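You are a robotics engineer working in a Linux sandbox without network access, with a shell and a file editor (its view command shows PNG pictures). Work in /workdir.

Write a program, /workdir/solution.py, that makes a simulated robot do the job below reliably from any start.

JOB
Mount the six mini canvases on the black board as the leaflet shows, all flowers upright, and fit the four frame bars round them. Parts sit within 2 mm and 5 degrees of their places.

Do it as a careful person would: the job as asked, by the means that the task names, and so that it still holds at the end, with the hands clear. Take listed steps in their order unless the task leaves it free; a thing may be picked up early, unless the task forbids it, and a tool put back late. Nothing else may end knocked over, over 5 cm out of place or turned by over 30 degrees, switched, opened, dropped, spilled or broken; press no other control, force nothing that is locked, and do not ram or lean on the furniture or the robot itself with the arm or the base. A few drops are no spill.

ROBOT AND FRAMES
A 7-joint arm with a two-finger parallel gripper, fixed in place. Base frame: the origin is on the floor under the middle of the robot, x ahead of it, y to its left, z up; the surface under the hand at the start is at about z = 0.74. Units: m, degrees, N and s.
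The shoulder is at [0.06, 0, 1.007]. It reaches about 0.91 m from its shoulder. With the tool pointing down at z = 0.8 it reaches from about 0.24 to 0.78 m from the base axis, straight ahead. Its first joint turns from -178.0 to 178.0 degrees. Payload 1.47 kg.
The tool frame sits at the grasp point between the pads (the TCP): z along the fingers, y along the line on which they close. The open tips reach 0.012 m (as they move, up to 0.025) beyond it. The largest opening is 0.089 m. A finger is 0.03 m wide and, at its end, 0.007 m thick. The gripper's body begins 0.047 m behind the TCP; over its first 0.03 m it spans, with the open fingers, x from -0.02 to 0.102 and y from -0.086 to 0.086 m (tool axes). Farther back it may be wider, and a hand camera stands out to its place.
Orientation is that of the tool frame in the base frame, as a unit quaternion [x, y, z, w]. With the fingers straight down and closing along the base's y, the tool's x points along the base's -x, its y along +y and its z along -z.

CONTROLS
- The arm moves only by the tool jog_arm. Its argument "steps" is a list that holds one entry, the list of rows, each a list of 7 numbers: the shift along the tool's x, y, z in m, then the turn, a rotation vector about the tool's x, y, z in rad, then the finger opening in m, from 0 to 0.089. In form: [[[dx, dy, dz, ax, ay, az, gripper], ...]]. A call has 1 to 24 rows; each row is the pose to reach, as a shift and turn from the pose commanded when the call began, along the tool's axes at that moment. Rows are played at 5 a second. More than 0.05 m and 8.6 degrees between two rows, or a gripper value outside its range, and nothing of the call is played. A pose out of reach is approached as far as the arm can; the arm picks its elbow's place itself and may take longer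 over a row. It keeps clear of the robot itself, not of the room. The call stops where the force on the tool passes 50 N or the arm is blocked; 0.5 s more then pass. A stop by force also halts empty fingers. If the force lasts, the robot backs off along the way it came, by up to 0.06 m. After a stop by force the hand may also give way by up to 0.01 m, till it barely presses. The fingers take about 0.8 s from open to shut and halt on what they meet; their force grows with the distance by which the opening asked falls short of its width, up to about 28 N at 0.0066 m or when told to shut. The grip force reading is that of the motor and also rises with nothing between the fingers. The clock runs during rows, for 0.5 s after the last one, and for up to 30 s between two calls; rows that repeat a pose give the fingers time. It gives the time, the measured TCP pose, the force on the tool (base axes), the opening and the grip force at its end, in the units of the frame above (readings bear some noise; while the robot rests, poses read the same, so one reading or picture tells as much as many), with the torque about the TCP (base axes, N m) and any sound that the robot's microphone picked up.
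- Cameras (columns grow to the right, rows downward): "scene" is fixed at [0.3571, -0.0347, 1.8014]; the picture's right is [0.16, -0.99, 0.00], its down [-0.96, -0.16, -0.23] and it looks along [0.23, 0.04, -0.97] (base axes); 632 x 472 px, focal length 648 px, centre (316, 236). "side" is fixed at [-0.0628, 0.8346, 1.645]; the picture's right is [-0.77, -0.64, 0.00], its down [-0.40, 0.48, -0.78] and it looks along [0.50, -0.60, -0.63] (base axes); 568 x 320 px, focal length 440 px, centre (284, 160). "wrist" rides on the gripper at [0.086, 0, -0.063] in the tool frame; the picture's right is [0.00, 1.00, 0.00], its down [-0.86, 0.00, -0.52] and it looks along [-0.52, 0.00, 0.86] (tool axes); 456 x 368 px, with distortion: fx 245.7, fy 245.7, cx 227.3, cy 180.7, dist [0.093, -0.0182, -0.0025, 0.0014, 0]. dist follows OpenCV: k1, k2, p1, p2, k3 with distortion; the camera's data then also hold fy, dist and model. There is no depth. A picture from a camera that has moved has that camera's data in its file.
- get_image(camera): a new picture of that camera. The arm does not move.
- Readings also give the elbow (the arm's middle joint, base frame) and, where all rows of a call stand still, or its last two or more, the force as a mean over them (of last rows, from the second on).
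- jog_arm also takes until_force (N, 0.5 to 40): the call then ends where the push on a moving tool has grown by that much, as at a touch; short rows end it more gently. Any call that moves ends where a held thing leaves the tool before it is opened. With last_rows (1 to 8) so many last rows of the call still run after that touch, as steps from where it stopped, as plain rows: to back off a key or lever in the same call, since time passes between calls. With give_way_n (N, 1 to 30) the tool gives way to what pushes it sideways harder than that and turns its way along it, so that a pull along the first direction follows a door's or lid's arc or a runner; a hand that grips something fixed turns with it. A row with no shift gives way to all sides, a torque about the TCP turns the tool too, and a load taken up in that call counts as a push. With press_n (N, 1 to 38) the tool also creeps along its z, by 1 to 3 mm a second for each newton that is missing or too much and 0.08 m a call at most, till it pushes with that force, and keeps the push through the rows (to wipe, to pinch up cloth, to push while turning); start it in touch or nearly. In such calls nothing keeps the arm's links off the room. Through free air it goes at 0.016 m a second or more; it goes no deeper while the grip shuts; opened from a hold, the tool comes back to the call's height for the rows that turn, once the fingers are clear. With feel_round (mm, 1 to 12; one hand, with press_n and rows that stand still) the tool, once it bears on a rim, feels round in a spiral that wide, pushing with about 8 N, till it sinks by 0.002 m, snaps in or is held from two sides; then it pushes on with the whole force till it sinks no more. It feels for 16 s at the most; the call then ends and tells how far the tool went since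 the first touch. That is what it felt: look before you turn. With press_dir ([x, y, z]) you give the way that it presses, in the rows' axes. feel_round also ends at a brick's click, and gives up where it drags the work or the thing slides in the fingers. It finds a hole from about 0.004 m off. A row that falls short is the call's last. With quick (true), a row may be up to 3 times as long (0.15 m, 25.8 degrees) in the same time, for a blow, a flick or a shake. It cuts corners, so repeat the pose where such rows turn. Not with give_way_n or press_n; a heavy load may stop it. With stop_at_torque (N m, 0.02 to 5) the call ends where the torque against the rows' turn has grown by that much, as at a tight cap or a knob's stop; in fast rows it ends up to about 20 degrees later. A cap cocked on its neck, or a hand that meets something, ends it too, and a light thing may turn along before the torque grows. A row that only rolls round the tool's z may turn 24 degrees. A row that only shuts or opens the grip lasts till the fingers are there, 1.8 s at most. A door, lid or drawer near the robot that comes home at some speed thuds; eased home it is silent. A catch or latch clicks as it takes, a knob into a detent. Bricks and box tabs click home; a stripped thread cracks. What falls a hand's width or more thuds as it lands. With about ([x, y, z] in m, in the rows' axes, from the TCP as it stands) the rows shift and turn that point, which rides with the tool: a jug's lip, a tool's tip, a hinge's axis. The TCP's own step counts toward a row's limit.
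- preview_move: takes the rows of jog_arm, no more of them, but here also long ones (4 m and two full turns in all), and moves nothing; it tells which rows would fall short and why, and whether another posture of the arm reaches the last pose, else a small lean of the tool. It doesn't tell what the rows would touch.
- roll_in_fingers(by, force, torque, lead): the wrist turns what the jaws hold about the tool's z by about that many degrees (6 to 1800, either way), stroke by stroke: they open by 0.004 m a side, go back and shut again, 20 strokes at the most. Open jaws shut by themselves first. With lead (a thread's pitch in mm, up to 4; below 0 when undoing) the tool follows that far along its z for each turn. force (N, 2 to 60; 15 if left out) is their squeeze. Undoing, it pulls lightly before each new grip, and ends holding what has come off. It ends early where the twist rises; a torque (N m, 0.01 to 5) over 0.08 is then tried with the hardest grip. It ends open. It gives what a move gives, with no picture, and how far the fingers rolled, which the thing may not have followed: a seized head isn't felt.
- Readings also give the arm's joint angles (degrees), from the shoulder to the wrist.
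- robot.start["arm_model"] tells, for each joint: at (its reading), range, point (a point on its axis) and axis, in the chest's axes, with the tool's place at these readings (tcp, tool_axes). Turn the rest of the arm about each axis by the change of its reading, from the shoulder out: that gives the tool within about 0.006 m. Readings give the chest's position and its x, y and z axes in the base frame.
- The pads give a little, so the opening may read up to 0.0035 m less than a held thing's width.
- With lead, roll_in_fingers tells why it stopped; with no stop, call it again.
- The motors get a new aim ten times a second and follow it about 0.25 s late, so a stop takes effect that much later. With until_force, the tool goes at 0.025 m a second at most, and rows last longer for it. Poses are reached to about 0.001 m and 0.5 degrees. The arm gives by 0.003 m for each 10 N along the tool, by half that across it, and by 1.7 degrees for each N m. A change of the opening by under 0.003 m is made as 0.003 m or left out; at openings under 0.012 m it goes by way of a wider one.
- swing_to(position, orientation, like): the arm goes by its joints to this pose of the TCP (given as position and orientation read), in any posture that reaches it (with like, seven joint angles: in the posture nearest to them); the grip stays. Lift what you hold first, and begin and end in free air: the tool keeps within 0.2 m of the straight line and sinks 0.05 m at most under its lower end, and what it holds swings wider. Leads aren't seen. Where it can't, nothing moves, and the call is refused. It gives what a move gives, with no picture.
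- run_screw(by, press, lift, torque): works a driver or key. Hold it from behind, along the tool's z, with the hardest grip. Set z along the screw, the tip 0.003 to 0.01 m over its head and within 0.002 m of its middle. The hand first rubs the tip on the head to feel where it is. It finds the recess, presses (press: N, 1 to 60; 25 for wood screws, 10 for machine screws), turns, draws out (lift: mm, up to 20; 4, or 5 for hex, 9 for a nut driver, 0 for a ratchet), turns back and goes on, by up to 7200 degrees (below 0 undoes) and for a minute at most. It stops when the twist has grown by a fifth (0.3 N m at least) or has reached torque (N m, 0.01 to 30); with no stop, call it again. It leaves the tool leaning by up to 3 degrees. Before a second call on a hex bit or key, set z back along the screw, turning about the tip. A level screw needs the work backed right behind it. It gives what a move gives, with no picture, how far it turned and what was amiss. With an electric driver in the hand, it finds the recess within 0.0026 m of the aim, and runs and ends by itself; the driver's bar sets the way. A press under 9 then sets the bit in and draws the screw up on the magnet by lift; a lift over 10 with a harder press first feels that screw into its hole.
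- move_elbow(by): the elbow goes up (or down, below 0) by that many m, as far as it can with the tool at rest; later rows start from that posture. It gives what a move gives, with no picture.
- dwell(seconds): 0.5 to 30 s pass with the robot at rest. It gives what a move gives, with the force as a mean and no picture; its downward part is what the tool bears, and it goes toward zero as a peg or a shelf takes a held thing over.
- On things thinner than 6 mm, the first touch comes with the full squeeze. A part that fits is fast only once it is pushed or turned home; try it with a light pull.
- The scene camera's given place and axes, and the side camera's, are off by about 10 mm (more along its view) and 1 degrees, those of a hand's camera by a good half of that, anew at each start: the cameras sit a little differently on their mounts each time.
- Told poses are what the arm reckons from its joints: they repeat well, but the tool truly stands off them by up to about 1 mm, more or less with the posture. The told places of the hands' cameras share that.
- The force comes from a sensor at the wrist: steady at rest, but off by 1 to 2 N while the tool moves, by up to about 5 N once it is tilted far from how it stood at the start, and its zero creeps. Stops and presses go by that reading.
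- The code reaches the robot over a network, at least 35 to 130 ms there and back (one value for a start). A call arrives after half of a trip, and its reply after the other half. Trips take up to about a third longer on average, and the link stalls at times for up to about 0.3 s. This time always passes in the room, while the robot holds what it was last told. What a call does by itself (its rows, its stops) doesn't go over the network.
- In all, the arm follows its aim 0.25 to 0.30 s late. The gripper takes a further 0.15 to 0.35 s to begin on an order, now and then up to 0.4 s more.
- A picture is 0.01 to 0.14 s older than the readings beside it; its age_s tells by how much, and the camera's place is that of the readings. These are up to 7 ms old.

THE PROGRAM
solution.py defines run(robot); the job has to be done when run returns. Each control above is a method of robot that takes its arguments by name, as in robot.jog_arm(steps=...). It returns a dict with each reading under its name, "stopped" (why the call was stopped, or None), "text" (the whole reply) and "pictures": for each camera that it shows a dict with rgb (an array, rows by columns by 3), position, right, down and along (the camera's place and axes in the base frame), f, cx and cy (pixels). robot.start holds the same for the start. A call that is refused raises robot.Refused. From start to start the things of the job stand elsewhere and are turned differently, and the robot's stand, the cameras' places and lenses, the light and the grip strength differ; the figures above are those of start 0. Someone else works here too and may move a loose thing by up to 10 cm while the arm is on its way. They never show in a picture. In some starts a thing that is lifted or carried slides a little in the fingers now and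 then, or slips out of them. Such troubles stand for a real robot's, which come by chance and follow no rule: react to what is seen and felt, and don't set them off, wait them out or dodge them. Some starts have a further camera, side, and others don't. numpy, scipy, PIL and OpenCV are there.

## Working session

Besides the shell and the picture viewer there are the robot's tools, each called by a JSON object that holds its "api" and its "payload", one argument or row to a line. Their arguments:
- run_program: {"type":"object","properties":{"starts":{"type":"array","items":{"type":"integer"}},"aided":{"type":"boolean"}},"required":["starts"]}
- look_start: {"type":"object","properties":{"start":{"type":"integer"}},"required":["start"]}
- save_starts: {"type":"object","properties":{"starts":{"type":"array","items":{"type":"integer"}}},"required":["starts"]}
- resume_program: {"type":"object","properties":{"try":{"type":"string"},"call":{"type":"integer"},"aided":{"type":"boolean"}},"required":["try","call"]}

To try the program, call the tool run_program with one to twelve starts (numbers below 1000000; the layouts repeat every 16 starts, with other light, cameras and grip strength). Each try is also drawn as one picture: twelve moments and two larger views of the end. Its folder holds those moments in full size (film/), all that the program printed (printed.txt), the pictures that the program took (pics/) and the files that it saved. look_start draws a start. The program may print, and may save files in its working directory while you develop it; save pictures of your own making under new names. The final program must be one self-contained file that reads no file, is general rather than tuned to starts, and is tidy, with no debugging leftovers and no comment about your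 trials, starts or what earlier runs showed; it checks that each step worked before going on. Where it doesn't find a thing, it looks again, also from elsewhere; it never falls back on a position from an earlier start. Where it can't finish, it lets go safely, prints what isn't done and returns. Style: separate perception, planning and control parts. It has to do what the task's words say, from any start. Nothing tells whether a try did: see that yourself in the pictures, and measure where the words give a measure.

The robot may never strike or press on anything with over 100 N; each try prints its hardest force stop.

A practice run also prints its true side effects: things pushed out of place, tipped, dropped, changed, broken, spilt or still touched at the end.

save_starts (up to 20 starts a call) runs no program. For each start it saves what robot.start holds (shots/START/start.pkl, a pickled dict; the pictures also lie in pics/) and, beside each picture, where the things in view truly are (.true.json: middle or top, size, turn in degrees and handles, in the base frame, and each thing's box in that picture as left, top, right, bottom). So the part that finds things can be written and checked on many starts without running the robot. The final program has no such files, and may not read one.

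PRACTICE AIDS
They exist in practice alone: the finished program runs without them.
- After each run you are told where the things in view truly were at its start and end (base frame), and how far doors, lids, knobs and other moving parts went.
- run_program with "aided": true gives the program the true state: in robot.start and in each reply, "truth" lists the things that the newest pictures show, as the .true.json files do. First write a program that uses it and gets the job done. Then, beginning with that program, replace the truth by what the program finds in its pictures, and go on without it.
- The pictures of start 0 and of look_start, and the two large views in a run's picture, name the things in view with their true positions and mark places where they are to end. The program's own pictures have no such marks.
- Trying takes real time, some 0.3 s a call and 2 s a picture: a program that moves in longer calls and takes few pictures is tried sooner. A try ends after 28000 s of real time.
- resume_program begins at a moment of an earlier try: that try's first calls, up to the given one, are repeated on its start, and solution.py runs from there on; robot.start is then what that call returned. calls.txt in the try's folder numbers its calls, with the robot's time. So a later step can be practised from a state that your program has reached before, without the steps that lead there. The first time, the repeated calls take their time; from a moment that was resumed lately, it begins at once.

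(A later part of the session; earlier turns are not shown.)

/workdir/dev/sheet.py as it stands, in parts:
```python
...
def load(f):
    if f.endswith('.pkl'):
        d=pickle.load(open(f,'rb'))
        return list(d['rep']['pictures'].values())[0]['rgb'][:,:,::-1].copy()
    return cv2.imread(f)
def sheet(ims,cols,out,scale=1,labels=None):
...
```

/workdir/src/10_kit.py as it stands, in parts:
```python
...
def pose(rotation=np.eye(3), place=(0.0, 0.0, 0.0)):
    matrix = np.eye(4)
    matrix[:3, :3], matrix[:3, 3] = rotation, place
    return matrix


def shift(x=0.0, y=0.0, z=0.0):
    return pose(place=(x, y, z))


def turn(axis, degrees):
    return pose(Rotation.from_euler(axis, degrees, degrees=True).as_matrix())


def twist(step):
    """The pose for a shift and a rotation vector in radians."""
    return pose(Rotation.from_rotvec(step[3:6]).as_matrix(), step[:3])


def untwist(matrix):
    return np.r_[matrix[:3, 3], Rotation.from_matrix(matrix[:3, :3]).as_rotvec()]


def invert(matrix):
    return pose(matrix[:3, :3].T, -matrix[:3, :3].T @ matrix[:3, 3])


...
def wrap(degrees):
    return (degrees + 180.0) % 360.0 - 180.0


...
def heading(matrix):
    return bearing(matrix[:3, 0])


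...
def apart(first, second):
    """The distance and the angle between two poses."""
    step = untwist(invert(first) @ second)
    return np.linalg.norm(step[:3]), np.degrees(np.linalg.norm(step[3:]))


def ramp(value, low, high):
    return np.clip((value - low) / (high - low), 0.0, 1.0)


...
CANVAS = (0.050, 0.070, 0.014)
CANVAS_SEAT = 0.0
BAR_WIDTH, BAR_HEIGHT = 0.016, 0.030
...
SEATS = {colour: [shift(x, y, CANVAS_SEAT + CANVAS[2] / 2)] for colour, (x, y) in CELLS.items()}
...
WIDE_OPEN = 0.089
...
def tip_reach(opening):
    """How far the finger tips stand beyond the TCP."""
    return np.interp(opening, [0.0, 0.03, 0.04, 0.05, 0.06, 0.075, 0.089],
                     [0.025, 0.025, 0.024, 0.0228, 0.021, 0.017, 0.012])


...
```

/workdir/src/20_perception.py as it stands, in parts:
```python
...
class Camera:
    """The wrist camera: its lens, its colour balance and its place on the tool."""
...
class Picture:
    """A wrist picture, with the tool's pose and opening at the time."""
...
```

```bash
cd /workdir; cat src/30_detection.py; cat dev/t1.py dev/build.py dev/off.py dev/base0.py
```

```text
# ======================================================================================
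# Perception: finding things
# ======================================================================================

RESTING = spread(20, 20, 8, 8, 8, 20)
ON_TABLE = spread(20, 20, 0.3, 0.1, 0.1, 10)
FREE = spread(30, 30, 15, 2, 2, 10)


class Plan:
    """A picture redrawn as seen from straight above, true for things at one height."""

    def __init__(self, picture, height, cell, radius=0.42):
        eye = picture.eye
        drop = eye[2, 3] - height
        self.cell, self.height, self.picture = cell, height, picture
        middle = eye[:2, 3] + eye[:2, 2] * drop / max(-eye[2, 2], 0.3)
        steps = np.arange(-1, 1, cell / min(radius, 1.2 * drop)) * min(radius, 1.2 * drop)
        self.points = np.stack(np.broadcast_arrays(middle[0] + steps, middle[1] + steps[:, None], height), -1)
        self.hsv = to_hsv(sample(picture.rgb, picture.pixels(self.points)))
        coarse = self.points[::3, ::3]
        seen = picture.sees(coarse.reshape(-1, 3)).reshape(coarse.shape[:2])
        self.seen = np.kron(seen, np.ones((3, 3), np.float32))[:len(steps), :len(steps)]

    def stamp(self, half_size, yaw, draw):
        """A filter kernel: draw(x, y) gives its values in the frame of a thing turned by yaw."""
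        steps = np.arange(-round(half_size / self.cell), round(half_size / self.cell) + 1) * self.cell
        x, y = np.meshgrid(steps, steps)
        c, s = np.cos(np.radians(yaw)), np.sin(np.radians(yaw))
        return draw(c * x + s * y, c * y - s * x).astype(np.float32)

    def search(self, evidence, half_size, yaws, draw, count, least, spacing):
        """The best places for a pattern, as (score, pose); what isn't in sight counts as nothing."""
        evidence = (evidence * self.seen).astype(np.float32)
        scores = []
        for yaw in yaws:
            kernel = self.stamp(half_size, yaw, draw)
            kernel = np.where(kernel > 0, kernel / kernel[kernel > 0].sum(), kernel / -kernel[kernel < 0].sum())
            scores.append(cv2.filter2D(evidence, -1, kernel, borderType=cv2.BORDER_CONSTANT))
        turned, best = np.argmax(scores, 0), np.max(scores, 0)
        found = []
        while len(found) < count and best.max() > least:
            cell = np.unravel_index(np.argmax(best), best.shape)
            place = shift(*self.points[cell]) @ turn('z', yaws[turned[cell]])
            found.append((best[cell], place))
            best[(np.abs(carry(invert(place), self.points)[..., :2]) < spacing).all(-1)] = -1
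        return found


def within(x, y, length, width):
    return (np.abs(x) < length / 2) & (np.abs(y) < width / 2)


def at_height(place, eye, height):
    """A pose slid along the line of sight to another height."""
    ray = place[:3, 3] - eye[:3, 3]
    return shift(*ray * (height - place[2, 3]) / ray[2]) @ place


def paint_share(pictures, points, paint, solids=NO_SOLIDS):
    """How well the points show a paint in the picture that shows it best."""
    shares = [0.0]
    for picture in pictures:
        seen = picture.sees(points, solids)
        if seen.mean() > 0.4:
            shares.append(likeness(sample(picture.hsv, picture.pixels(points[seen])[None]), paint).mean())
    return max(shares)


def board_pattern(x, y):
    bright = np.any([within(x - cx, y - cy, 0.022, 0.042) for cx, cy in CELLS.values()], 0)
    covered = np.any([within(x - cx, y - cy, 0.052, 0.072) for cx, cy in CELLS.values()], 0)
    around = within(x, y, SLAB[0] + 0.03, SLAB[1] + 0.03) & ~within(x, y, SLAB[0] + 0.008, SLAB[1] + 0.008)
    return 1.0 * (within(x, y, 0.206, 0.180) & ~covered) - bright - 0.6 * around


def find_board(pictures, shape, table, sigma, solids=NO_SOLIDS, like=0.0):
    """The board's pose; of its two like ways round, the one with a heading nearest to `like`."""
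    fits = []
    for picture in pictures:
        plan = Plan(picture, table + SLAB[2] + 0.006, 0.003)
        level = np.percentile(plan.hsv[..., 2][plan.seen > 0], 85)
        dark = ramp(plan.hsv[..., 2] / level, 0.65, 0.42) * ramp(plan.hsv[..., 1], 0.45, 0.25)
        for _, place in plan.search(dark, 0.18, np.arange(0, 180, 4), board_pattern, 2, 0.2, (0.04, 0.04)):
            place = at_height(place, picture.eye, table + SLAB[2])
            if abs(wrap(heading(place) - like)) > 90:
                place = place @ turn('z', 180)
            steps = steps_of(range(-8, 9, 2), range(-8, 9, 2), yaw=range(-4, 5))
            start = sweep(shape, place, steps, [picture], solids)[0][0]
            fits.append(fit(shape, start, [picture], sigma, solids, reaches=(8, 5, 3, 2, 1.5)))
    return best_of(found for found in fits if found.support > 0.55)


def canvas_pattern(x, y):
    face = within(x, y, 0.046, 0.066) & ~within(x, y, 0.020, 0.034)
    return 1.0 * face - (within(x, y, 0.076, 0.096) & ~within(x, y, 0.060, 0.080))


def blossom_sign(pictures, place, solids):
    """Above 0 if the white blossom lies on the +y half of a canvas, below 0 if on the other."""
    patch = lattice(np.linspace(-0.009, 0.009, 10), np.linspace(0.009, 0.017, 5), [CANVAS[2] / 2])
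    sign = 0.0
    for picture in pictures:
        ends = [carry(place, patch * [1, end, 1]) for end in (1, -1)]
        if all(picture.sees(points, solids).mean() > 0.8 for points in ends):
            colours = [sample(picture.rgb, picture.pixels(points)[None])[0] for points in ends]
            white = [np.mean(rgb.min(1) / (rgb.max(1) + 0.05)) for rgb in colours]
            sign += white[0] - white[1]
    return sign


def find_canvas(colour, pictures, table, solids=NO_SOLIDS, known=()):
    """The canvas of one colour, with y towards its blossom, or None."""
    shape, paint = SHAPES[colour], PAINTS[colour]
    guesses = []
    for picture in pictures:
        plan = Plan(picture, table + MAT + CANVAS[2] - 0.003, 0.002)
        matches = plan.search(likeness(plan.hsv, paint), 0.062, np.arange(0, 180, 10), canvas_pattern,
                              2, 0.25, (0.02, 0.02))
        guesses += [(score, place, picture) for score, place in matches]
    guesses.sort(key=lambda guess: -guess[0])
    starts = list(known)
    steps = steps_of(np.arange(-6, 7, 1.5), np.arange(-6, 7, 1.5), (-4, 0, 4), yaw=np.arange(-7.5, 8, 2.5))
    for _, place, picture in guesses[:3]:
        for height in (0.010, 0.022, 0.034):
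            top = at_height(place, picture.eye, table + height + CANVAS[2] / 2)
            starts.append(sweep(shape, top @ shift(z=-CANVAS[2] / 2), steps, pictures, solids)[0][0])
    face = lattice(np.linspace(-0.022, 0.022, 8), np.linspace(-0.032, 0.032, 10), [CANVAS[2] / 2])
    fits = [fit(shape, start, pictures, RESTING, solids) for start in distinct(starts, 8)]
    found = best_of(found for found in fits if found.support > 0.5 and found.pose[2, 3] > table + 0.003
                    and paint_share(pictures, carry(found.pose, face), paint, solids) > 0.3)
    if found.pose is None:
        return None
    place = found.pose
    if blossom_sign(pictures, place, solids) < 0:
        place = place @ turn('z', 180)
    return Part(colour, place, found.score)


def bar_pattern(x, y):
    return 1.0 * within(x, y, 0.19, 0.012) - (within(x, y, 0.29, 0.05) & ~within(x, y, 0.25, 0.028))


def bar_fits(line, picture, pictures, table, solids):
    """Fits each kind of bar, standing or lying, to a streak of wood seen in one picture."""
    def middle(points):
        return np.abs(points[:, 0]) < 0.075

    def ends(points):
        return np.abs(points[:, 0]) > 0.085

    fits = []
    steps = steps_of(y=np.arange(-10, 11, 1.25), z=(-4, 0, 4), yaw=np.arange(-3, 3.1, 0.5))
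    for roll, half in ((0, BAR_HEIGHT / 2), (90, BAR_WIDTH / 2)):
        swept = []
        for base in (0.003, 0.015, 0.027):
            start = at_height(line, picture.eye, table + base + 2 * half) @ shift(z=-half)
            rolled = np.c_[steps[:, :3] @ turn('x', roll)[:3, :3], steps[:, 3:] @ turn('x', roll)[:3, :3]]
            places, evidence = sweep(SHAPES['short'], start @ turn('x', roll), rolled, pictures, solids, middle)
            swept.append((evidence[0], places[0]))
        start = max(swept, key=lambda entry: entry[0])[1]
        start = fit(SHAPES['short'], start, pictures, spread(0.1, 10, 10, 8, 8, 8), solids, (3, 2)).pose
        options = []
        for kind, flip in itertools.product(BAR_LENGTH, (0, 180)):
            places, evidence = sweep(SHAPES[kind], start @ turn('z', flip), steps_of(np.arange(-45, 46, 1.0)),
                                     pictures, solids, ends)
            options.append((evidence[0], kind, places[0]))
        for _, kind, place in sorted(options, key=lambda option: -option[0])[:2]:
            fits.append((kind, fit(SHAPES[kind], place, pictures, RESTING, solids, (4, 2, 1.5))))
    return fits


def is_plausible_bar(kind, found, pictures, table, solids):
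    lowest = carry(found.pose, SHAPES[kind].wire)[:, 2].min()
    upper = found.pose[:3, 3] + np.outer(np.linspace(-0.08, 0.08, 30), found.pose[:3, 0]) + [0, 0, 0.008]
    return (found.support > 0.5 and table - 0.004 < lowest < table + 0.05
            and paint_share(pictures, upper, PAINTS['bar'], solids) > 0.5)


def find_bars(pictures, table, solids=NO_SOLIDS, known=()):
    """All bars in the pictures. Top and bottom look alike from most sides: see holes_sign."""
    fits = [(bar.kind, fit(bar.shape, bar.pose, pictures, RESTING, solids)) for bar in known]
    lines = []
    for picture in pictures:
        plan = Plan(picture, table + MAT + BAR_HEIGHT - 0.004, 0.0025)
        wood = likeness(plan.hsv, PAINTS['bar'])
        if (wood * plan.seen).sum() > 100:
            level = np.percentile(plan.hsv[..., 2][wood * plan.seen > 0.5], 85)
            wood = wood * ramp(plan.hsv[..., 2] / level, 0.25, 0.8)
            lines += [(score, place, picture) for score, place in
                      plan.search(wood, 0.148, np.arange(0, 180, 3), bar_pattern, 6, 0.3, (0.12, 0.014))]
    settled = [found.pose for _, found in fits if found.support > 0.8]
    for _, line, picture in sorted(lines, key=lambda entry: -entry[0]):
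        tips = carry(line, [(-0.05, 0, 0), (0.05, 0, 0)])
        if any((np.abs(carry(invert(place), tips)) < (0.13, 0.014, 0.03)).all() for place in settled):
            continue
        new = bar_fits(line, picture, pictures, table, solids)
        settled += [found.pose for _, found in new if found.support > 0.8]
        fits += new
    bars = []
    for kind, found in sorted(fits, key=lambda entry: -entry[1].score):
        bar = Part(kind, found.pose, found.score)
        if is_plausible_bar(kind, found, pictures, table, solids) and not any(bar.overlaps(b) for b in bars):
            bars.append(bar)
    return bars


def holes_sign(bar, pictures, solids):
    """For the bar's -z and +z face: how dark it is at the dowel holes, or None if it wasn't seen."""
    ring = np.array([(0, 0, 0), (-0.009, 0, 0), (0.009, 0, 0)])
    signs = []
    for face in (-1, 1):
        darkness = []
        for picture, end in itertools.product(pictures, (-1, 1)):
            points = carry(bar.pose, ring + (end * HOLE_OFFSET[bar.kind], 0, face * BAR_HEIGHT / 2))
            sight = picture.eye[:3, 3] - points[0]
            width = face * sight @ bar.pose[:3, 2] * 0.007 * picture.camera.focal[0] / (sight @ sight)
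            if width > 3 and picture.sees(points, solids).all():
                value = sample(picture.hsv, picture.pixels(points)[None])[0, :, 2]
                darkness.append(1 - value[0] / value[1:].min())
        signs.append(np.mean(darkness) if darkness else None)
    return signs


def find_leaflet(pictures, table):
    """The middle of the leaflet's front foot edge (x along it, y towards its back), or None."""
    paper = []
    for picture in pictures:
        plan = Plan(picture, table + 0.002, 0.003)
        level = np.percentile(plan.hsv[..., 2][plan.seen > 0], 60)
        pale = (plan.hsv[..., 1] < 0.16) & (plan.hsv[..., 2] > 0.72 * level) & (plan.seen > 0)
        pale &= likeness(plan.hsv, PAINTS['mat']) < 0.5
        count, labels, stats, _ = cv2.connectedComponentsWithStats(pale.astype(np.uint8))
        paper += [plan.points[labels == k][:, :2] for k in range(1, count) if stats[k, 2:4].max() * plan.cell > 0.1]
    if not paper:
        return None
    paper = np.vstack(paper)
    best = (0, None)
    for yaw in np.arange(-130.0, -50.0):
        local = paper @ turn('z', yaw)[:2, :2]
        front = np.percentile(local[:, 1], 0.5)
        edge = local[local[:, 1] < front + 0.008, 0]
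        covered = len(np.unique(np.round(edge / 0.006))) + len(edge) / 1000
        if covered > best[0]:
            middle = np.mean(np.percentile(edge, [1, 99]))
            best = (covered, turn('z', yaw) @ shift(middle, front, table))
    return best[1] if best[0] > 20 else None


from off import *
import sys
for s in range(16,24):
    P=loadp(f'../runs/006_start{s}/p00[123]*.pkl'); t0=time.time()
    truth=[t for p in P for t in p.truth]
    b=find_board(P[:1],BARE_BOARD,.74,FREE); print(s,'board',terr(b.pose,'backing',truth,180),round(b.support,2),round(time.time()-t0,1))
    # crude mount from truth
    t=[t for t in truth if t['name'][:4]=='back'][0]; B=shift(*t['centre'][:2],.754)@turn('z',t['yaw'])
    P[0].camera.mount=invert(P[0].tool)@shift(*(B[:3,3]-b.pose[:3,3]))@P[0].eye; P[0].camera.mount_doubt=.004
    L=find_leaflet(P,.74); print('  leaf',None if L is None else terr(L@shift(0,.0965,.133),'float',truth))
    items=[]; t0=time.time()
    for c in COLOURS:
        q=find_canvas(c,P,.74); print('  ',c,q and (terr(q.pose,c+' mini',truth),round(q.score)),end='')
        if q: items.append((q.shape,q.pose))
    print(round(time.time()-t0,1)); t0=time.time()
    for q in find_bars(P,.74): print('  ',q.kind,terr(q.pose,q.kind,truth),round(q.score),end=''); items.append((q.shape,q.pose))
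    print(round(time.time()-t0,1))
    if s==16: sheet([overlay(p,items) for p in P[1:]],2,'../view/a.png')
import glob,sys,os
root=os.path.dirname(os.path.dirname(os.path.abspath(__file__)))
s=''.join(open(f).read() for f in sorted(glob.glob(root+'/src/*.py')))
open(root+'/dev/prog.py','w').write(s)
if len(sys.argv)>1:
    for f in sys.argv[1:]:
        if f!='final': s+='\n\n'+open(f).read()
    open(root+'/solution.py','w').write(s.rstrip()+'\n')
from prog import *
import pickle,glob,time
from sheet import sheet
np.set_printoptions(precision=2,suppress=True,linewidth=170)
def loadp(pat,cam=None):
    out=[]
    for f in sorted(glob.glob(pat)):
        d=pickle.load(open(f,'rb')); sh=d['rep']['pictures']['wrist']; l=d['last']
        tool=pose(Rotation.from_quat(l['orientation']).as_matrix(),l['position'])
        cam=cam or Camera(sh,tool); p=Picture(sh,cam,tool,l['gripper_width']); p.truth=d['rep'].get('truth'); out.append(p)
    return out
def overlay(p,items,sc=2,solids=NO_SOLIDS):
    im=cv2.resize(np.clip(p.rgb[:,:,::-1]*255,0,255).astype(np.uint8),None,fx=sc,fy=sc,interpolation=cv2.INTER_CUBIC)
    for shape,T in items:
        m=match_edges(p,shape,T,solids,2.0); e=edge_errors(p.camera,invert(p.eye)@T,m)
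        for px,t,er in zip(m[0].pixels,m[2],e):
            ok=t*ramp(abs(er),1.8,.7)>.5
            cv2.polylines(im,[((px+.5)*sc*16-8).astype(np.int32)],False,(0,255,0) if ok else (0,0,255),1,cv2.LINE_AA,4)
    return im
def terr(T,name,truth,sym=360):
    c=[t for t in truth if t['name'].startswith(name) and 'yaw' in t]
    if not c: return None
    t=min(c,key=lambda t:np.linalg.norm(T[:3,3]-t['centre']))
    return np.r_[(T[:3,3]-t['centre'])*1000,(heading(T)-t['yaw']+sym/2)%sym-sym/2,lean(T)-t['tilt']].round(1)
import numpy as np, cv2, pickle, time
from scipy.spatial.transform import Rotation as Rot

def down(yaw, pitch=0.0, roll=0.0):
    """tool x along heading yaw; pitch about the tool's y"""
    return (Rot.from_euler('z', yaw, degrees=True)*Rot.from_euler('x',180,degrees=True)*Rot.from_euler('y',pitch,degrees=True)*Rot.from_euler('x',roll,degrees=True)).as_matrix()

class Arm:
    def __init__(s, robot):
        s.r=robot; s.last=robot.start
        s.p=np.array(s.last['position']); s.R=Rot.from_quat(s.last['orientation']).as_matrix(); s.g=0.089
        s.n=0
    def take(s,rep):
        s.last=rep
        return rep
    def sync(s):
        s.p=np.array(s.last['position']); s.R=Rot.from_quat(s.last['orientation']).as_matrix()
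    def move(s,p=None,R=None,g=None,step=0.045,hold=0,**kw):
        p=s.p if p is None else np.array(p,float); R=s.R if R is None else R; g=s.g if g is None else g
        while True:
            d=s.R.T@(p-s.p); rv=Rot.from_matrix(s.R.T@R).as_rotvec()
            n=max(1,int(np.ceil(np.linalg.norm(d)/step)),int(np.ceil(np.degrees(np.linalg.norm(rv))/8)))
            m=min(n,24-hold)
            rows=[[*(d*(i+1)/n),*(rv*(i+1)/n),g] for i in range(m)]
            rows+= [rows[-1]]*hold
            rep=s.take(s.r.jog_arm(steps=[[[float(v) for v in r] for r in rows]],**kw))
            s.p=s.p+s.R@d*m/n; s.R=s.R@Rot.from_rotvec(rv*m/n).as_matrix(); s.g=g
            if rep['stopped']:
                print('stopped',rep['stopped']); s.sync(); return rep
            if m==n: break
        e=np.array(rep['position'])-s.p
        if np.linalg.norm(e)>0.004: print('short',e,rep['text']); s.sync()
        return rep
    def swing(s,p,R,like=None):
        kw={} if like is None else dict(like=like)
        rep=s.take(s.r.swing_to(position=[float(v) for v in p],orientation=[float(v) for v in Rot.from_matrix(R).as_quat()],**kw))
        s.sync(); return rep
    def pic(s,cam='wrist',tag=''):
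        rep=s.r.get_image(camera=cam); s.n+=1
        pickle.dump(dict(rep=dict(rep),last={k:v for k,v in s.last.items() if k!='pictures'}),open(f'p{s.n:03d}_{cam}_{tag}.pkl','wb'))
        return rep['pictures'][cam]
CAM_P=np.array([0.086,0,-0.063]); CAM_A=np.array([-0.518,0,0.855])
def view(target,dist,R):
    return np.array(target)-R@(CAM_A*dist+CAM_P)
```

```bash
cd /workdir; cat solution.py | tail -20; python3 - <<'E'
import json,glob
for f in sorted(glob.glob('shots/1/pics/*scene*.true.json')+glob.glob('shots/1/*scene*.true.json')):
    d=json.load(open(f)); 
    for t in (d if isinstance(d,list) else d.get('things',d)): print(json.dumps(t)[:420])
E
ls shots/1 shots/1/pics; cat runs/005_start9/calls.txt | head -5; ls runs/005_start9 | head
```

```text
        return rep
    def swing(s,p,R,like=None):
        kw={} if like is None else dict(like=like)
        rep=s.take(s.r.swing_to(position=[float(v) for v in p],orientation=[float(v) for v in Rot.from_matrix(R).as_quat()],**kw))
        s.sync(); return rep
    def pic(s,cam='wrist',tag=''):
        rep=s.r.get_image(camera=cam); s.n+=1
        pickle.dump(dict(rep=dict(rep),last={k:v for k,v in s.last.items() if k!='pictures'}),open(f'p{s.n:03d}_{cam}_{tag}.pkl','wb'))
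        return rep['pictures'][cam]
CAM_P=np.array([0.086,0,-0.063]); CAM_A=np.array([-0.518,0,0.855])
def view(target,dist,R):
    return np.array(target)-R@(CAM_A*dist+CAM_P)
def run(robot):
    a=Arm(robot)
    R=down(0,31)
    rep=a.swing(view([0.58,0,0.74],0.37,R),R,like=[0,-10,0,110,0,30,0]); print(rep['joint angles'],rep['clock'])
    for y,yaw in ((0,0),(0.3,0),(-0.3,0)):
        R=down(yaw,31)
        rep=a.move(view([0.58,y,0.74],0.37,R),R,hold=2); print(rep['position'],rep['joint angles']); a.pic()
    a.pic('scene')
{"name": "backing board", "centre": [0.578, -0.009, 0.753], "size": [0.238, 0.212, 0.027], "yaw": -170.0, "tilt": 0, "foot_top_z": [0.74, 0.767], "box": [257, 176, 407, 338]}
{"name": "blue mini canvas", "centre": [0.669, 0.285, 0.753], "size": [0.05, 0.07, 0.014], "yaw": -93.0, "tilt": 0, "foot_top_z": [0.746, 0.76], "box": [154, 128, 199, 178]}
{"name": "teal mini canvas", "centre": [0.557, 0.183, 0.753], "size": [0.05, 0.07, 0.014], "yaw": 63.0, "tilt": 0, "foot_top_z": [0.746, 0.76], "box": [187, 207, 241, 261]}
{"name": "green mini canvas", "centre": [0.673, 0.365, 0.753], "size": [0.05, 0.07, 0.014], "yaw": -95.0, "tilt": 0, "foot_top_z": [0.746, 0.76], "box": [108, 113, 155, 163]}
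{"name": "yellow mini canvas", "centre": [0.462, 0.299, 0.747], "size": [0.05, 0.07, 0.014], "yaw": -103.0, "tilt": 0, "foot_top_z": [0.74, 0.754], "box": [116, 244, 153, 277]}
{"name": "orange mini canvas", "centre": [0.573, 0.37, 0.753], "size": [0.05, 0.07, 0.014], "yaw": 85.0, "tilt": 0, "foot_top_z": [0.746, 0.76], "box": [84, 168, 132, 219]}
{"name": "pink mini canvas", "centre": [0.692, 0.199, 0.753], "size": [0.05, 0.07, 0.014], "yaw": 116.0, "tilt": 0, "foot_top_z": [0.746, 0.76], "box": [212, 130, 250, 178]}
{"name": "long frame bar", "centre": [0.541, -0.189, 0.761], "size": [0.237, 0.016, 0.03], "yaw": 177.0, "tilt": 0, "foot_top_z": [0.746, 0.776], "box": [413, 237, 469, 385]}
{"name": "short frame bar", "centre": [0.61, -0.233, 0.761], "size": [0.211, 0.016, 0.03], "yaw": 179.0, "tilt": 0, "foot_top_z": [0.746, 0.776], "box": [456, 210, 502, 341]}
{"name": "long frame bar", "centre": [0.609, -0.283, 0.761], "size": [0.237, 0.016, 0.03], "yaw": -1.0, "tilt": 0, "foot_top_z": [0.746, 0.776], "box": [483, 209, 532, 356]}
{"name": "short frame bar", "centre": [0.58, -0.327, 0.761], "size": [0.211, 0.016, 0.03], "yaw": -179.0, "tilt": 0, "foot_top_z": [0.746, 0.776], "box": [514, 244, 555, 379]}
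{"name": "mini canvas board", "centre": [0.62, 0.288, 0.743], "size": [0.24, 0.2, 0.006], "yaw": -93.0, "tilt": 0, "foot_top_z": [0.74, 0.746], "box": [75, 106, 256, 263]}
shots/1:
pics
start.pkl

shots/1/pics:
000_scene.json
000_scene.png
000_scene.true.json
000_side.json
000_side.png
000_side.true.json
000_wrist.json
000_wrist.png
000_wrist.true.json
1 3.9 s swing_to
2 8.4 s jog_arm
3 8.5 s get_image
4 9.9 s jog_arm
5 10.0 s get_image
calls.txt
film
film.png
p001_wrist_.pkl
p002_wrist_.pkl
p003_wrist_.pkl
p004_wrist_.pkl
p005_wrist_.pkl
p006_wrist_.pkl
p007_wrist_.pkl
```

```bash
cd /workdir; cat > src/50_control.py <<'E'
# ======================================================================================
# Control
# ======================================================================================

class Trouble(Exception):
    """A step that didn't work out."""


class Arm:
    """Moves the tool to poses in the base frame, and takes wrist pictures."""

    MOST_ROWS = 24

    def __init__(self, robot):
        self.robot = robot
        self.camera = None
        self.asked = WIDE_OPEN
        self.read(robot.start)

    def read(self, reply):
        self.tool = pose(Rotation.from_quat(reply['orientation']).as_matrix(), reply['position'])
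        self.opening = reply['gripper_width']
        self.joints = np.array(reply['joint angles'])
        self.force = np.array(reply['force'])
        self.stopped = reply.get('stopped')

    def play(self, places, opening=None, **options):
        """One call through the given poses."""
        self.asked = self.asked if opening is None else float(np.clip(opening, 0.0, WIDE_OPEN))
        rows = [[*map(float, untwist(invert(self.tool) @ place)), self.asked] for place in places]
        self.read(self.robot.jog_arm(steps=[rows], **options))

    def follow(self, waypoints, opening=None, pace=0.04, **options):
        """Goes along straight lines through the waypoints; says whether it got there without a stop."""
        places = []
        for start, end in zip([self.tool] + list(waypoints), waypoints):
            places += between(start, end, pace, 7.5)
        while places:
            count = 1
            while count < min(len(places), self.MOST_ROWS) and apart(self.tool, places[count])[1] < 150:
                count += 1
            self.play(places[:count], opening, **options)
            if self.stopped or apart(self.tool, places[count - 1])[0] > 0.006:
                return False
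            places = places[count:]
        return True

    def move(self, *waypoints, **options):
        if not self.follow(waypoints, **options):
            raise Trouble(f'the arm was stopped on its way ({self.stopped or "out of reach"})')

    def settle(self, target, distance=0.00025, angle=0.15):
        """Corrects small errors until the readings show the target."""
        for _ in range(4):
            if np.all(np.array(apart(self.tool, target)) < (distance, angle)):
                break
            self.move(target, target)

    def feel(self, target, force, pace=0.003, **options):
        """Goes slowly towards the target; says whether it touched something on the way."""
        self.follow([target], pace=pace, until_force=force, **options)
        return bool(self.stopped)

    def grip(self, opening):
        self.play([self.tool] * 4, opening)

    def swing(self, target, posture):
        quaternion = Rotation.from_matrix(target[:3, :3]).as_quat()
        self.read(self.robot.swing_to(position=[*map(float, target[:3, 3])], orientation=[*map(float, quaternion)],
                                      like=[*map(float, posture)]))

    def look(self):
        shot = self.robot.get_image(camera='wrist')['pictures']['wrist']
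        self.camera = self.camera or Camera(shot, self.tool)
        return Picture(shot, self.camera, self.tool, self.opening)


E
python3 - <<'E'
import re
s=open('/workdir/src/10_kit.py').read()
s=s.replace('''def ramp(value''','''def between(start, end, pace, turn_pace):
    """Evenly spaced poses on the straight way from start to end, the end included."""
    distance, angle = apart(start, end)
    count = int(max(distance / pace, angle / turn_pace)) + 1
    step = untwist(invert(start) @ end)
    return [start @ twist(step * (k + 1) / count) for k in range(count)]


def ramp(value''')
open('/workdir/src/10_kit.py','w').write(s)
E
cat > dev/x1.py <<'E'
import pickle
np.set_printoptions(precision=4,suppress=True,linewidth=170)
def down(yaw,pitch=0,roll=0): return turn('z',yaw)@turn('x',180)@turn('y',pitch)@turn('x',roll)
class DArm(Arm):
    n=0
    def read(s,rep):
        Arm.read(s,rep); s.last=rep
    def pic(s,tag='',cam='wrist'):
        rep=s.robot.get_image(camera=cam); s.n+=1
        pickle.dump(dict(rep=dict(rep),last={k:v for k,v in s.last.items() if k!='pictures'}),open(f'p{s.n:03d}_{cam}_{tag}.pkl','wb'))
        return rep.get('truth')
def T(truth,name,k=0):
    t=[t for t in truth if t['name'].startswith(name)][k]; return shift(*t['centre'])@turn('z',t['yaw']),t
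E
cat > dev/x2.py <<'E'
def run(robot):
    a=DArm(robot)
    a.swing(shift(.5,0,.98)@down(0),[0,10,0,90,0,80,0])
    for name,off,dyaw in (('teal',(0,0),0),('blue',(.0015,0),0),('green',(0,.0015),0),('orange',(.003,0),0),('pink',(0,0),3)):
        tr=a.pic('s','scene'); C,_=T(tr,name+' mini'); B,_=T(tr,'backing'); B=shift(0,0,.754-B[2,3])@B@turn('z',180)
        g=min([C@shift(z=.016)@down(y) for y in (90,-90)],key=lambda g:abs(heading(g)))
        a.move(shift(z=.1)@g,opening=.068); a.move(shift(z=.03)@g); a.settle(shift(z=.03)@g); a.feel(g,4); a.settle(g); a.grip(.04)
        held=invert(a.tool)@C; print(name,'width',a.opening)
        a.move(shift(z=.1)@g)
        t=B@SEATS[name][0]@shift(*off)@turn('z',dyaw)@invert(held)
        a.move(shift(z=.1)@t); a.move(shift(z=.02)@t); a.settle(shift(z=.02)@t); a.pic('h'); f0=a.force
        hit=a.feel(shift(z=-.003)@t,4,pace=.002); print(' hit',hit,'dz',(a.tool[:3,3]-t[:3,3])*1000,a.force-f0)
        hit=a.feel(shift(z=-.003)@t,10,pace=.002); print(' hit',hit,'dz',(a.tool[:3,3]-t[:3,3])*1000,a.force-f0)
        a.pic('i')
        a.grip(.058); a.move(shift(z=.1)@a.tool)
        tr=a.pic('e'); C,tt=T(tr,name+' mini'); B2,_=T(tr,'backing'); print(' end',(invert(B@SEATS[name][0])@C)[:3,3]*1000,tt['tilt'],tt['foot_top_z'],B2[:3,3],flush=True)
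        a.move(shift(.4,-.2,.98)@down(0))
    for name,k,side,off in (('long',0,0,0),('long',1,1,.0015),('short',0,0,0)):
        tr=a.pic('s','scene'); C,_=T(tr,name+' frame',k); B,_=T(tr,'backing'); B=shift(0,0,.754-B[2,3])@B@turn('z',180)
        g=min([C@shift(z=.025)@down(y) for y in (0,180)],key=lambda g:abs(heading(g)))
        a.move(shift(z=.1)@g,opening=.03); a.move(shift(z=.03)@g); a.settle(shift(z=.03)@g); a.feel(g,4); a.settle(g); a.grip(0)
        held=invert(a.tool)@C; print(name,'width',a.opening)
        a.move(shift(z=.1)@g)
        t=B@SEATS[name][side]@shift(0,off)@invert(held)
        a.move(shift(z=.1)@t); a.move(shift(z=.02)@t); a.settle(shift(z=.02)@t); a.pic('h'); f0=a.force
        for F in (4,10):
            hit=a.feel(shift(z=-.003)@t,F,pace=.002); print(' hit',hit,'dz',(a.tool[:3,3]-t[:3,3])*1000,a.force-f0,a.last['wrist_torque'])
        a.pic('i')
        a.grip(.024); a.move(shift(z=.1)@a.tool); a.pic('e')
        a.move(shift(.4,.2,.98)@down(0))
E
cd dev; python3 build.py x1.py x2.py
```

```text
(no output)
```

{"api": "run_program", "payload": {
  "starts": [1],
  "aided": true
}}

```text
start 1: the program ran to its end; ended at 314 s after 229 calls; force stops 0; side effects: none; picture: runs/007_start1/film.png
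truly, at the start (base frame, m): backing board middle [0.578, -0.009, 0.753], turned -170.0 degrees; blue mini canvas middle [0.669, 0.285, 0.753], turned -93.0 degrees; teal mini canvas middle [0.557, 0.183, 0.753], turned 63.0 degrees; green mini canvas middle [0.673, 0.365, 0.753], turned -95.0 degrees; yellow mini canvas middle [0.462, 0.299, 0.747], turned -103.0 degrees; orange mini canvas middle [0.573, 0.37, 0.753], turned 85.0 degrees; pink mini canvas middle [0.692, 0.199, 0.753], turned 116.0 degrees; long frame bar middle [0.541, -0.189, 0.761], turned 177.0 degrees; short frame bar middle [0.61, -0.233, 0.761], turned 179.0 degrees; long frame bar middle [0.609, -0.283, 0.761], turned -1.0 degrees; short frame bar middle [0.58, -0.327, 0.761], turned -179.0 degrees; mini canvas board middle [0.62, 0.288, 0.743], turned -93.0 degrees
truly, at the end (base frame, m): backing board middle [0.578, -0.009, 0.753], turned -170.0 degrees; blue mini canvas middle [0.505, 0.022, 0.765], turned 10.0 degrees; teal mini canvas middle [0.57, 0.033, 0.765], turned 10.0 degrees; green mini canvas middle [0.635, 0.045, 0.765], turned 10.0 degrees; yellow mini canvas middle [0.462, 0.299, 0.747], turned -103.0 degrees; orange mini canvas middle [0.585, -0.051, 0.765], turned 10.0 degrees; pink mini canvas middle [0.52, -0.063, 0.765], turned 10.0 degrees; long frame bar middle [0.561, 0.088, 0.769], turned 10.0 degrees; short frame bar middle [0.468, -0.028, 0.769], turned 100.0 degrees; long frame bar middle [0.595, -0.105, 0.769], turned -170.0 degrees; short frame bar middle [0.58, -0.327, 0.761], turned -179.0 degrees; mini canvas board middle [0.62, 0.287, 0.743], turned -93.0 degrees; yellow towel middle [0.585, 0.536, 0.762], its own corners [[0.529, 0.58, 0.741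], [0.491, 0.496, 0.768], [0.517, 0.469, 0.741], [0.725, 0.474, 0.743]], 28% lying open
teal width 0.05
 hit True dz [ 0.3266 -0.0275  3.9   ] [-0.2  0.   0.6]
 hit True dz [0.7266 0.0725 3.9   ] [-0.4  0.2  0.7]
 end [ 0.3996 -0.4225  4.    ] 0 [0.758, 0.772] [ 0.578 -0.009  0.753]
blue width 0.05
 hit True dz [-0.3133 -0.0667  7.4   ] [0.4 0.2 0.7]
 hit True dz [-0.3133 -0.0667  7.4   ] [-0.4  0.1  1.2]
 end [0.4769 0.0317 4.    ] 0 [0.758, 0.772] [ 0.578 -0.009  0.753]
green width 0.05
 hit True dz [ 0.818  -0.5126 15.6   ] [ 0.4 -0.5  0.1]
 hit True dz [ 0.218  -0.7126  9.    ] [ 0.2 -1.1  1.5]
 end [-0.489   0.2817  4.    ] 0 [0.758, 0.772] [ 0.578 -0.009  0.753]
orange width 0.05
 hit True dz [ 0.3045  0.5897 12.8   ] [-0.1  0.2  0.4]
 hit True dz [-0.3955  0.2897 12.1   ] [-0.8 -0.1  0.1]
 end [-0.3996  0.4225  4.    ] 0 [0.758, 0.772] [ 0.578 -0.009  0.753]
pink width 0.05
 hit True dz [ 0.1703  0.1574 15.9   ] [ 0.  -0.3  0.3]
 hit True dz [ 0.3703 -0.0426 15.2   ] [-0.4  0.1  0.5]
 end [-0.3222  0.8768  4.    ] 0 [0.758, 0.772] [ 0.578 -0.009  0.753]
long width 0.016
 hit True dz [0.9471 0.0289 1.1   ] [ 1.6  1.1 -0.9] [0.03, -0.11, 0.01]
 hit False dz [0.3471 0.0289 0.2   ] [0.8 1.3 5.4] [-0.05, 0.2, 0.02]
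long width 0.016
 hit True dz [ 0.7156  1.1166 -0.2   ] [-0.1  1.1  0.9] [0.05, -0.13, 0.02]
 hit False dz [ 0.6156  1.0166 -0.2   ] [1.4 3.1 3.8] [0.08, -0.09, -0.04]
short width 0.016
 hit True dz [0.47   0.3515 8.4   ] [0.2 0.3 0.9] [0.03, -0.02, 0.01]
 hit True dz [0.47   0.5515 8.2   ] [-0.1  0.3  1. ] [0.04, -0.02, 0.02]
```

```bash
cd /workdir; cat > dev/pk.py <<'E'
import sys,pickle,glob,cv2,numpy as np
from sheet import sheet
out,cols,sc=sys.argv[1],int(sys.argv[2]),float(sys.argv[3])
ims=[]
for f in sys.argv[4:]:
    d=pickle.load(open(f,'rb')); sh=d['shot'] if 'shot' in d else list(d['rep']['pictures'].values())[0]
    im=cv2.resize(np.ascontiguousarray(sh['rgb'][:,:,::-1]),None,fx=sc,fy=sc,interpolation=cv2.INTER_CUBIC if sc>1 else cv2.INTER_AREA); cv2.putText(im,f.split('/')[-1][:22],(3,12),0,.42,(0,0,255),1); ims.append(im)
sheet(ims,cols,out)
E
cat dev/sheet.py | head -20; python3 dev/pk.py view/a.png 4 0.9 $(ls runs/007_start1/p*wrist_[hi].pkl | sed -n '1,2p;7,16p')
```

```text
import sys,cv2,pickle,glob,numpy as np
def load(f):
    if f.endswith('.pkl'):
        d=pickle.load(open(f,'rb'))
        return list(d['rep']['pictures'].values())[0]['rgb'][:,:,::-1].copy()
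    return cv2.imread(f)
def sheet(ims,cols,out,scale=1,labels=None):
    ims=[cv2.resize(i,None,fx=scale,fy=scale,interpolation=cv2.INTER_CUBIC if scale>1 else cv2.INTER_AREA) for i in ims]
    h=max(i.shape[0] for i in ims); w=max(i.shape[1] for i in ims)
    rows=(len(ims)+cols-1)//cols
    S=np.zeros((rows*h,cols*w,3),np.uint8)
    for k,i in enumerate(ims):
        if labels: cv2.putText(i,labels[k],(3,14),0,0.5,(0,0,255),1)
        S[k//cols*h:k//cols*h+i.shape[0],k%cols*w:k%cols*w+i.shape[1]]=i
    cv2.imwrite(out,S)
if __name__=='__main__':
    sheet([load(f) for f in sys.argv[4:]],int(sys.argv[2]),sys.argv[1],float(sys.argv[3]),[f.split('/')[-1][:-4] for f in sys.argv[4:]])
```

View /workdir/view/a.png

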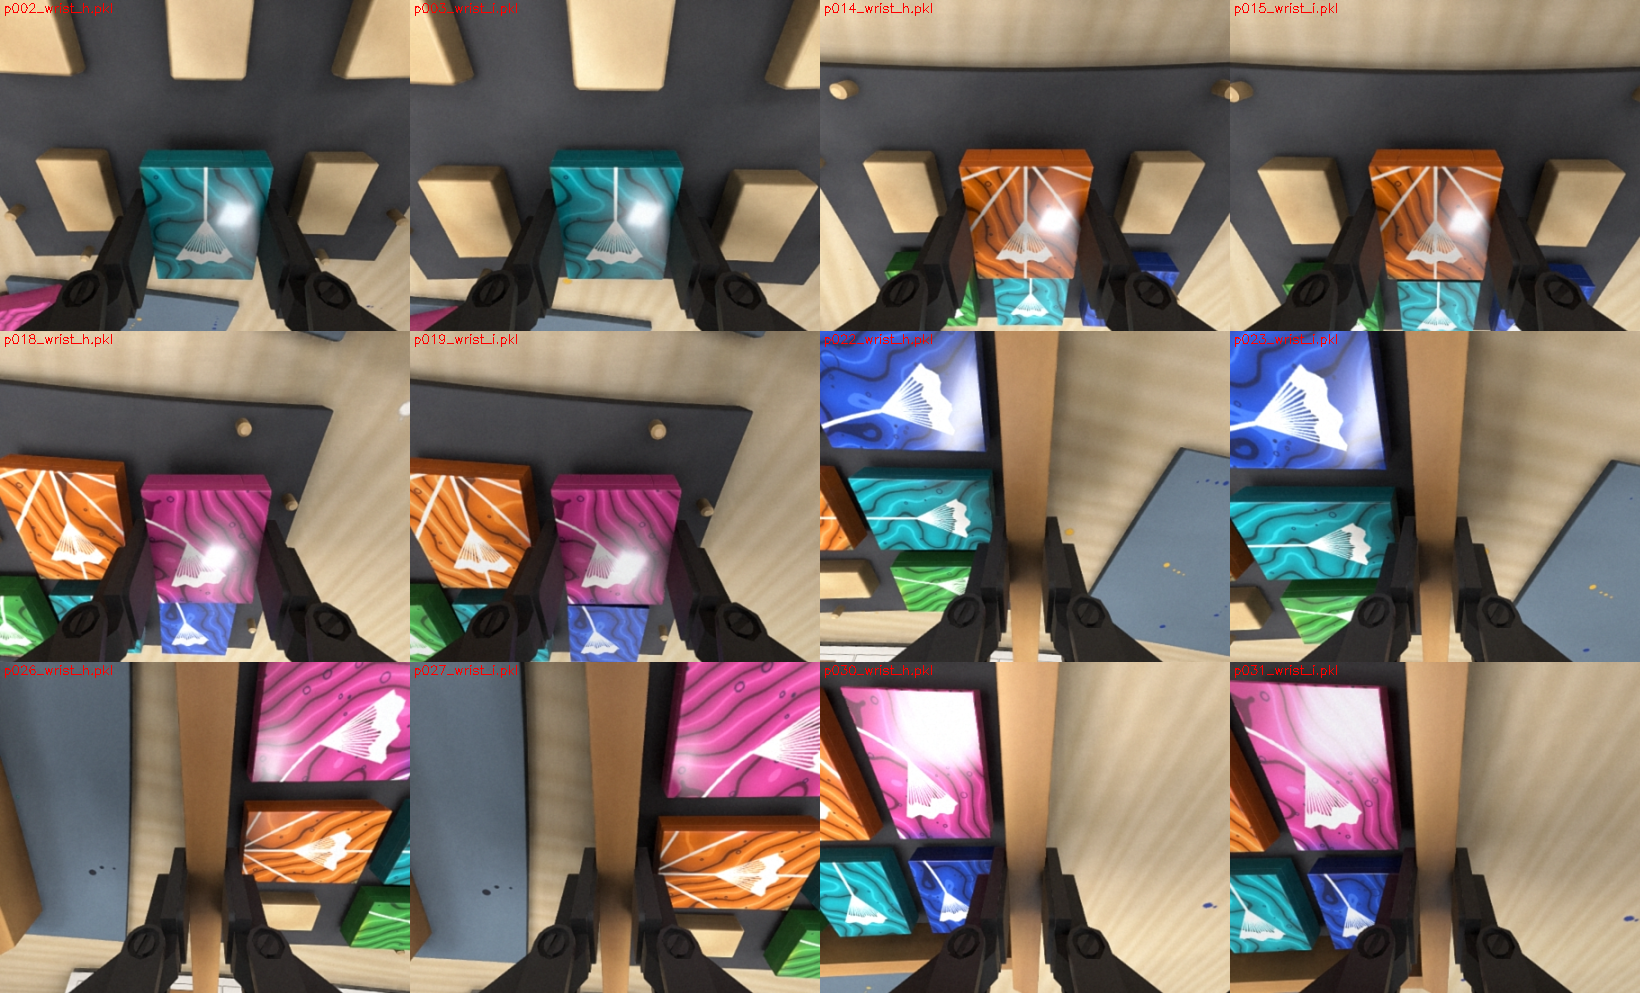

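View /workdir/runs/007_start1/film.png

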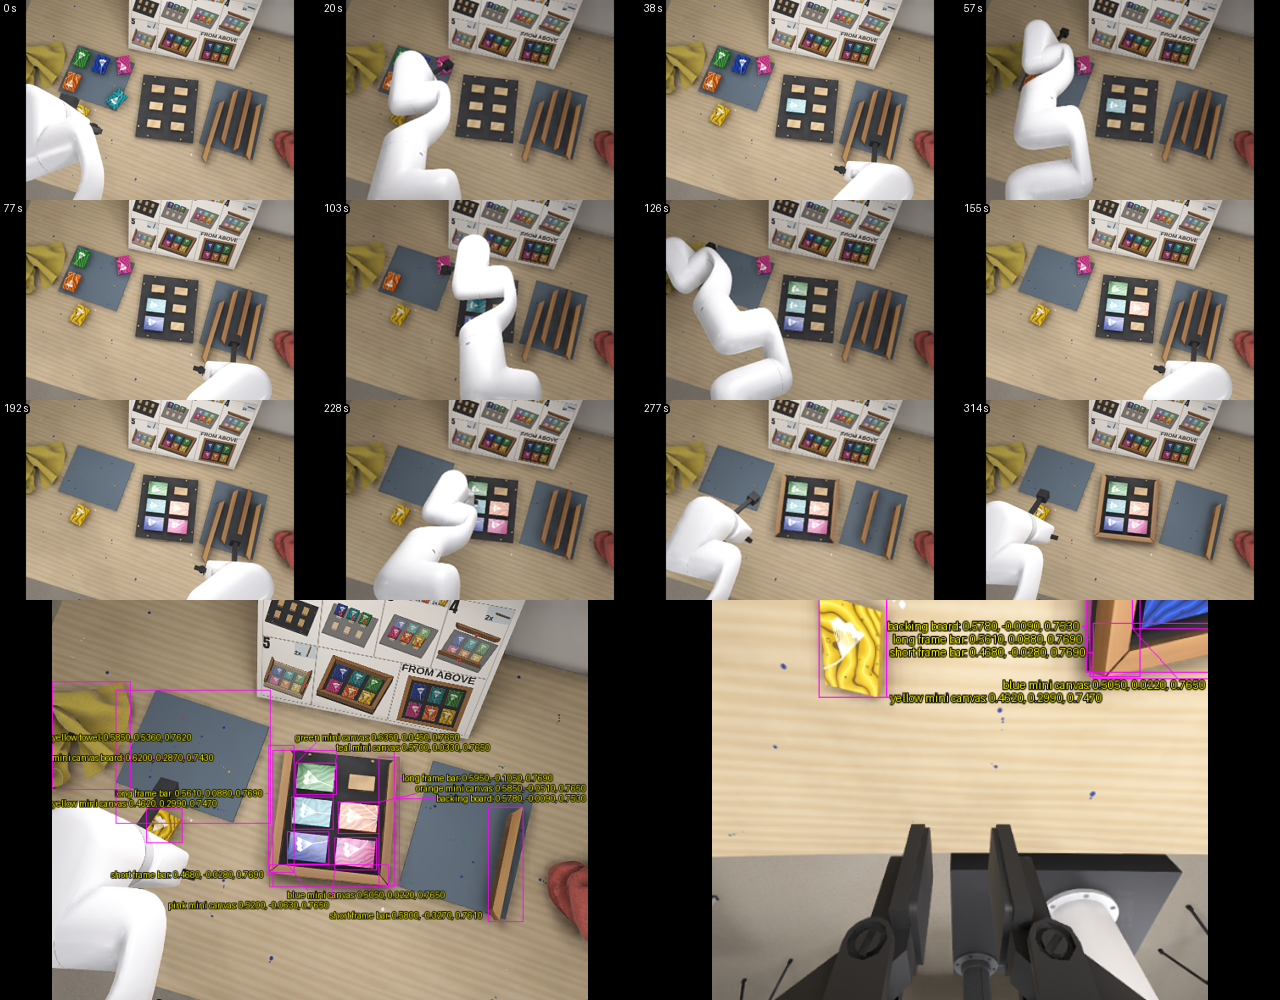

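```bash
cd /workdir; sed -i 's/^CANVAS_SEAT = 0.0$/CANVAS_SEAT = 0.004/' src/10_kit.py
cat > dev/x2.py <<'E'
def bar(a):
    tr=a.pic('s','wrist'); c=[t for t in tr if 'long' in t['name']]
    if not c: print('not seen'); return None
    t=min(c,key=lambda t:np.linalg.norm(np.array(t['centre'])-a.tool[:3,3])); print('  bar',t['centre'],t['yaw'],t['tilt'],t['foot_top_z']); return t
def run(robot):
    a=DArm(robot)
    a.swing(shift(.5,0,.98)@down(0),[0,10,0,90,0,80,0])
    a.move(shift(.5,-.07,.9)@down(0)); t=bar(a)
    yaw=min((t['yaw'],t['yaw']+180),key=lambda y:abs(wrap(y))); print('yaw',yaw)
    g=shift(*t['centre'])@shift(z=.025-.002)@down(yaw)
    a.move(shift(z=.04)@g,opening=.04); a.pic('h'); print(a.feel(g,4)); a.grip(.02); print('w',a.opening)
    a.move(shift(z=.08)@g); a.pic('h')
    p=shift(.37,-.2,.74+.008+.023)@down(0)
    a.move(shift(z=.08)@p); a.move(shift(z=.015)@p); print(a.feel(shift(z=-.003)@p,3),a.tool[:3,3]); a.grip(.06); a.move(shift(z=.06)@p); bar(a)
    # face A (holes) looks to -y; push from +y
    for s,extra in ((.012,0.0),(.012,.004),(.009,.010)):
        t=bar(a)
        if t['tilt']<30: break
        yaw=min((t['yaw'],t['yaw']+180),key=lambda y:abs(wrap(y)))
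        P=shift(*t['centre'][:2],.74)@turn('z',yaw)@shift(0,-.015,0)
        def at(y,z): return P@shift(0,y,z)@down(0)@shift(0,a.opening/2,-tip_reach(a.opening))
        a.move(at(.034,.05)); a.move(at(.034,s)); a.settle(at(.034,s))
        way=[at(.030,s)]+[at(.030*np.cos(f)-s*np.sin(f)-extra*f,.030*np.sin(f)+s*np.cos(f)) for f in np.radians(np.arange(5,76,5))]
        a.play(way[:7]); a.pic('m'); a.play(way[7:]); a.pic('m'); a.move(shift(z=.06)@a.tool)
    bar(a)
E
cd dev; python3 build.py x1.py x2.py
```

```text
(no output)
```

{"api": "run_program", "payload": {
  "starts": [9],
  "aided": true
}}

```text
start 9: the program ran to its end; ended at 56 s after 52 calls; force stops 0; side effects: none; picture: runs/008_start9/film.png
truly, at the start (base frame, m): backing board middle [0.54, 0.071, 0.753], turned -13.0 degrees; blue mini canvas middle [0.655, 0.34, 0.753], turned -90.0 degrees; teal mini canvas middle [0.555, 0.26, 0.753], turned 92.0 degrees; green mini canvas middle [0.655, 0.42, 0.753], turned -92.0 degrees; yellow mini canvas middle [0.555, 0.34, 0.753], turned -90.0 degrees; orange mini canvas middle [0.475, 0.419, 0.75], turned 82.0 degrees; pink mini canvas middle [0.655, 0.26, 0.753], turned 92.0 degrees; long frame bar middle [0.508, -0.074, 0.751], turned 174.0 degrees; short frame bar middle [0.615, -0.175, 0.761], turned -180.0 degrees; long frame bar middle [0.615, -0.225, 0.761], turned 0.0 degrees; short frame bar middle [0.615, -0.275, 0.761], turned 0.0 degrees; frame bar board middle [0.615, -0.2, 0.743], turned -90.0 degrees; red painting t-shirt middle [0.556, -0.478, 0.775], its own corners (two of the hem, then the upper outer ends) [[0.497, -0.503, 0.741], [0.547, -0.456, 0.741], [0.662, -0.489, 0.741], [0.581, -0.518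, 0.741]], the middle of its top edge [0.572, -0.5, 0.817], 17% lying open
truly, at the end (base frame, m): backing board middle [0.54, 0.071, 0.753], turned -13.0 degrees; blue mini canvas middle [0.655, 0.34, 0.753], turned -90.0 degrees; teal mini canvas middle [0.555, 0.26, 0.753], turned 92.0 degrees; green mini canvas middle [0.655, 0.42, 0.753], turned -92.0 degrees; yellow mini canvas middle [0.555, 0.34, 0.753], turned -90.0 degrees; orange mini canvas middle [0.475, 0.419, 0.75], turned 82.0 degrees; pink mini canvas middle [0.655, 0.26, 0.753], turned 92.0 degrees; long frame bar middle [0.37, -0.207, 0.748], turned 180.0 degrees; short frame bar middle [0.615, -0.175, 0.761], turned -180.0 degrees; long frame bar middle [0.615, -0.225, 0.761], turned 0.0 degrees; short frame bar middle [0.615, -0.275, 0.761], turned 0.0 degrees; frame bar board middle [0.615, -0.2, 0.743], turned -90.0 degrees; red painting t-shirt middle [0.556, -0.478, 0.775], its own corners (two of the hem, then the upper outer ends) [[0.497, -0.503, 0.741], [0.547, -0.456, 0.741], [0.662, -0.489, 0.741], [0.581, -0.518, 0.741]], the middle of its top edge [0.572, -0.5, 0.817], 17% lying open
  bar [0.508, -0.074, 0.751] 174.0 102 [0.74, 0.762]
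yaw 354.0
False
w 0.0314
True [ 0.3702 -0.1993  0.7736]
  bar [0.37, -0.2, 0.748] -180.0 90 [0.74, 0.756]
  bar [0.37, -0.2, 0.748] -180.0 90 [0.74, 0.756]
  bar [0.37, -0.201, 0.748] -180.0 90 [0.74, 0.756]
  bar [0.37, -0.202, 0.748] -180.0 90 [0.74, 0.756]
  bar [0.37, -0.207, 0.748] 180.0 90 [0.74, 0.756]
```

```bash
cd /workdir; python3 dev/pk.py view/a.png 3 0.9 $(ls runs/008_start9/p*wrist_[m].pkl); cat runs/008_start9/calls.txt | sed -n 10,32p | tr '\n' ';'
```

```text
10 15.0 s jog_arm;11 16.0 s jog_arm;12 17.9 s jog_arm;13 19.9 s jog_arm;14 20.9 s jog_arm;15 20.9 s get_image;16 21.0 s get_image;17 21.8 s jog_arm;18 22.6 s jog_arm;19 23.6 s jog_arm;20 24.6 s jog_arm;21 25.6 s jog_arm;22 26.6 s jog_arm;23 28.6 s jog_arm;24 28.7 s get_image;25 31.1 s jog_arm;26 31.2 s get_image;27 32.2 s jog_arm;28 32.2 s get_image;29 33.3 s jog_arm;30 34.1 s jog_arm;31 35.2 s jog_arm;32 36.2 s jog_arm;
```

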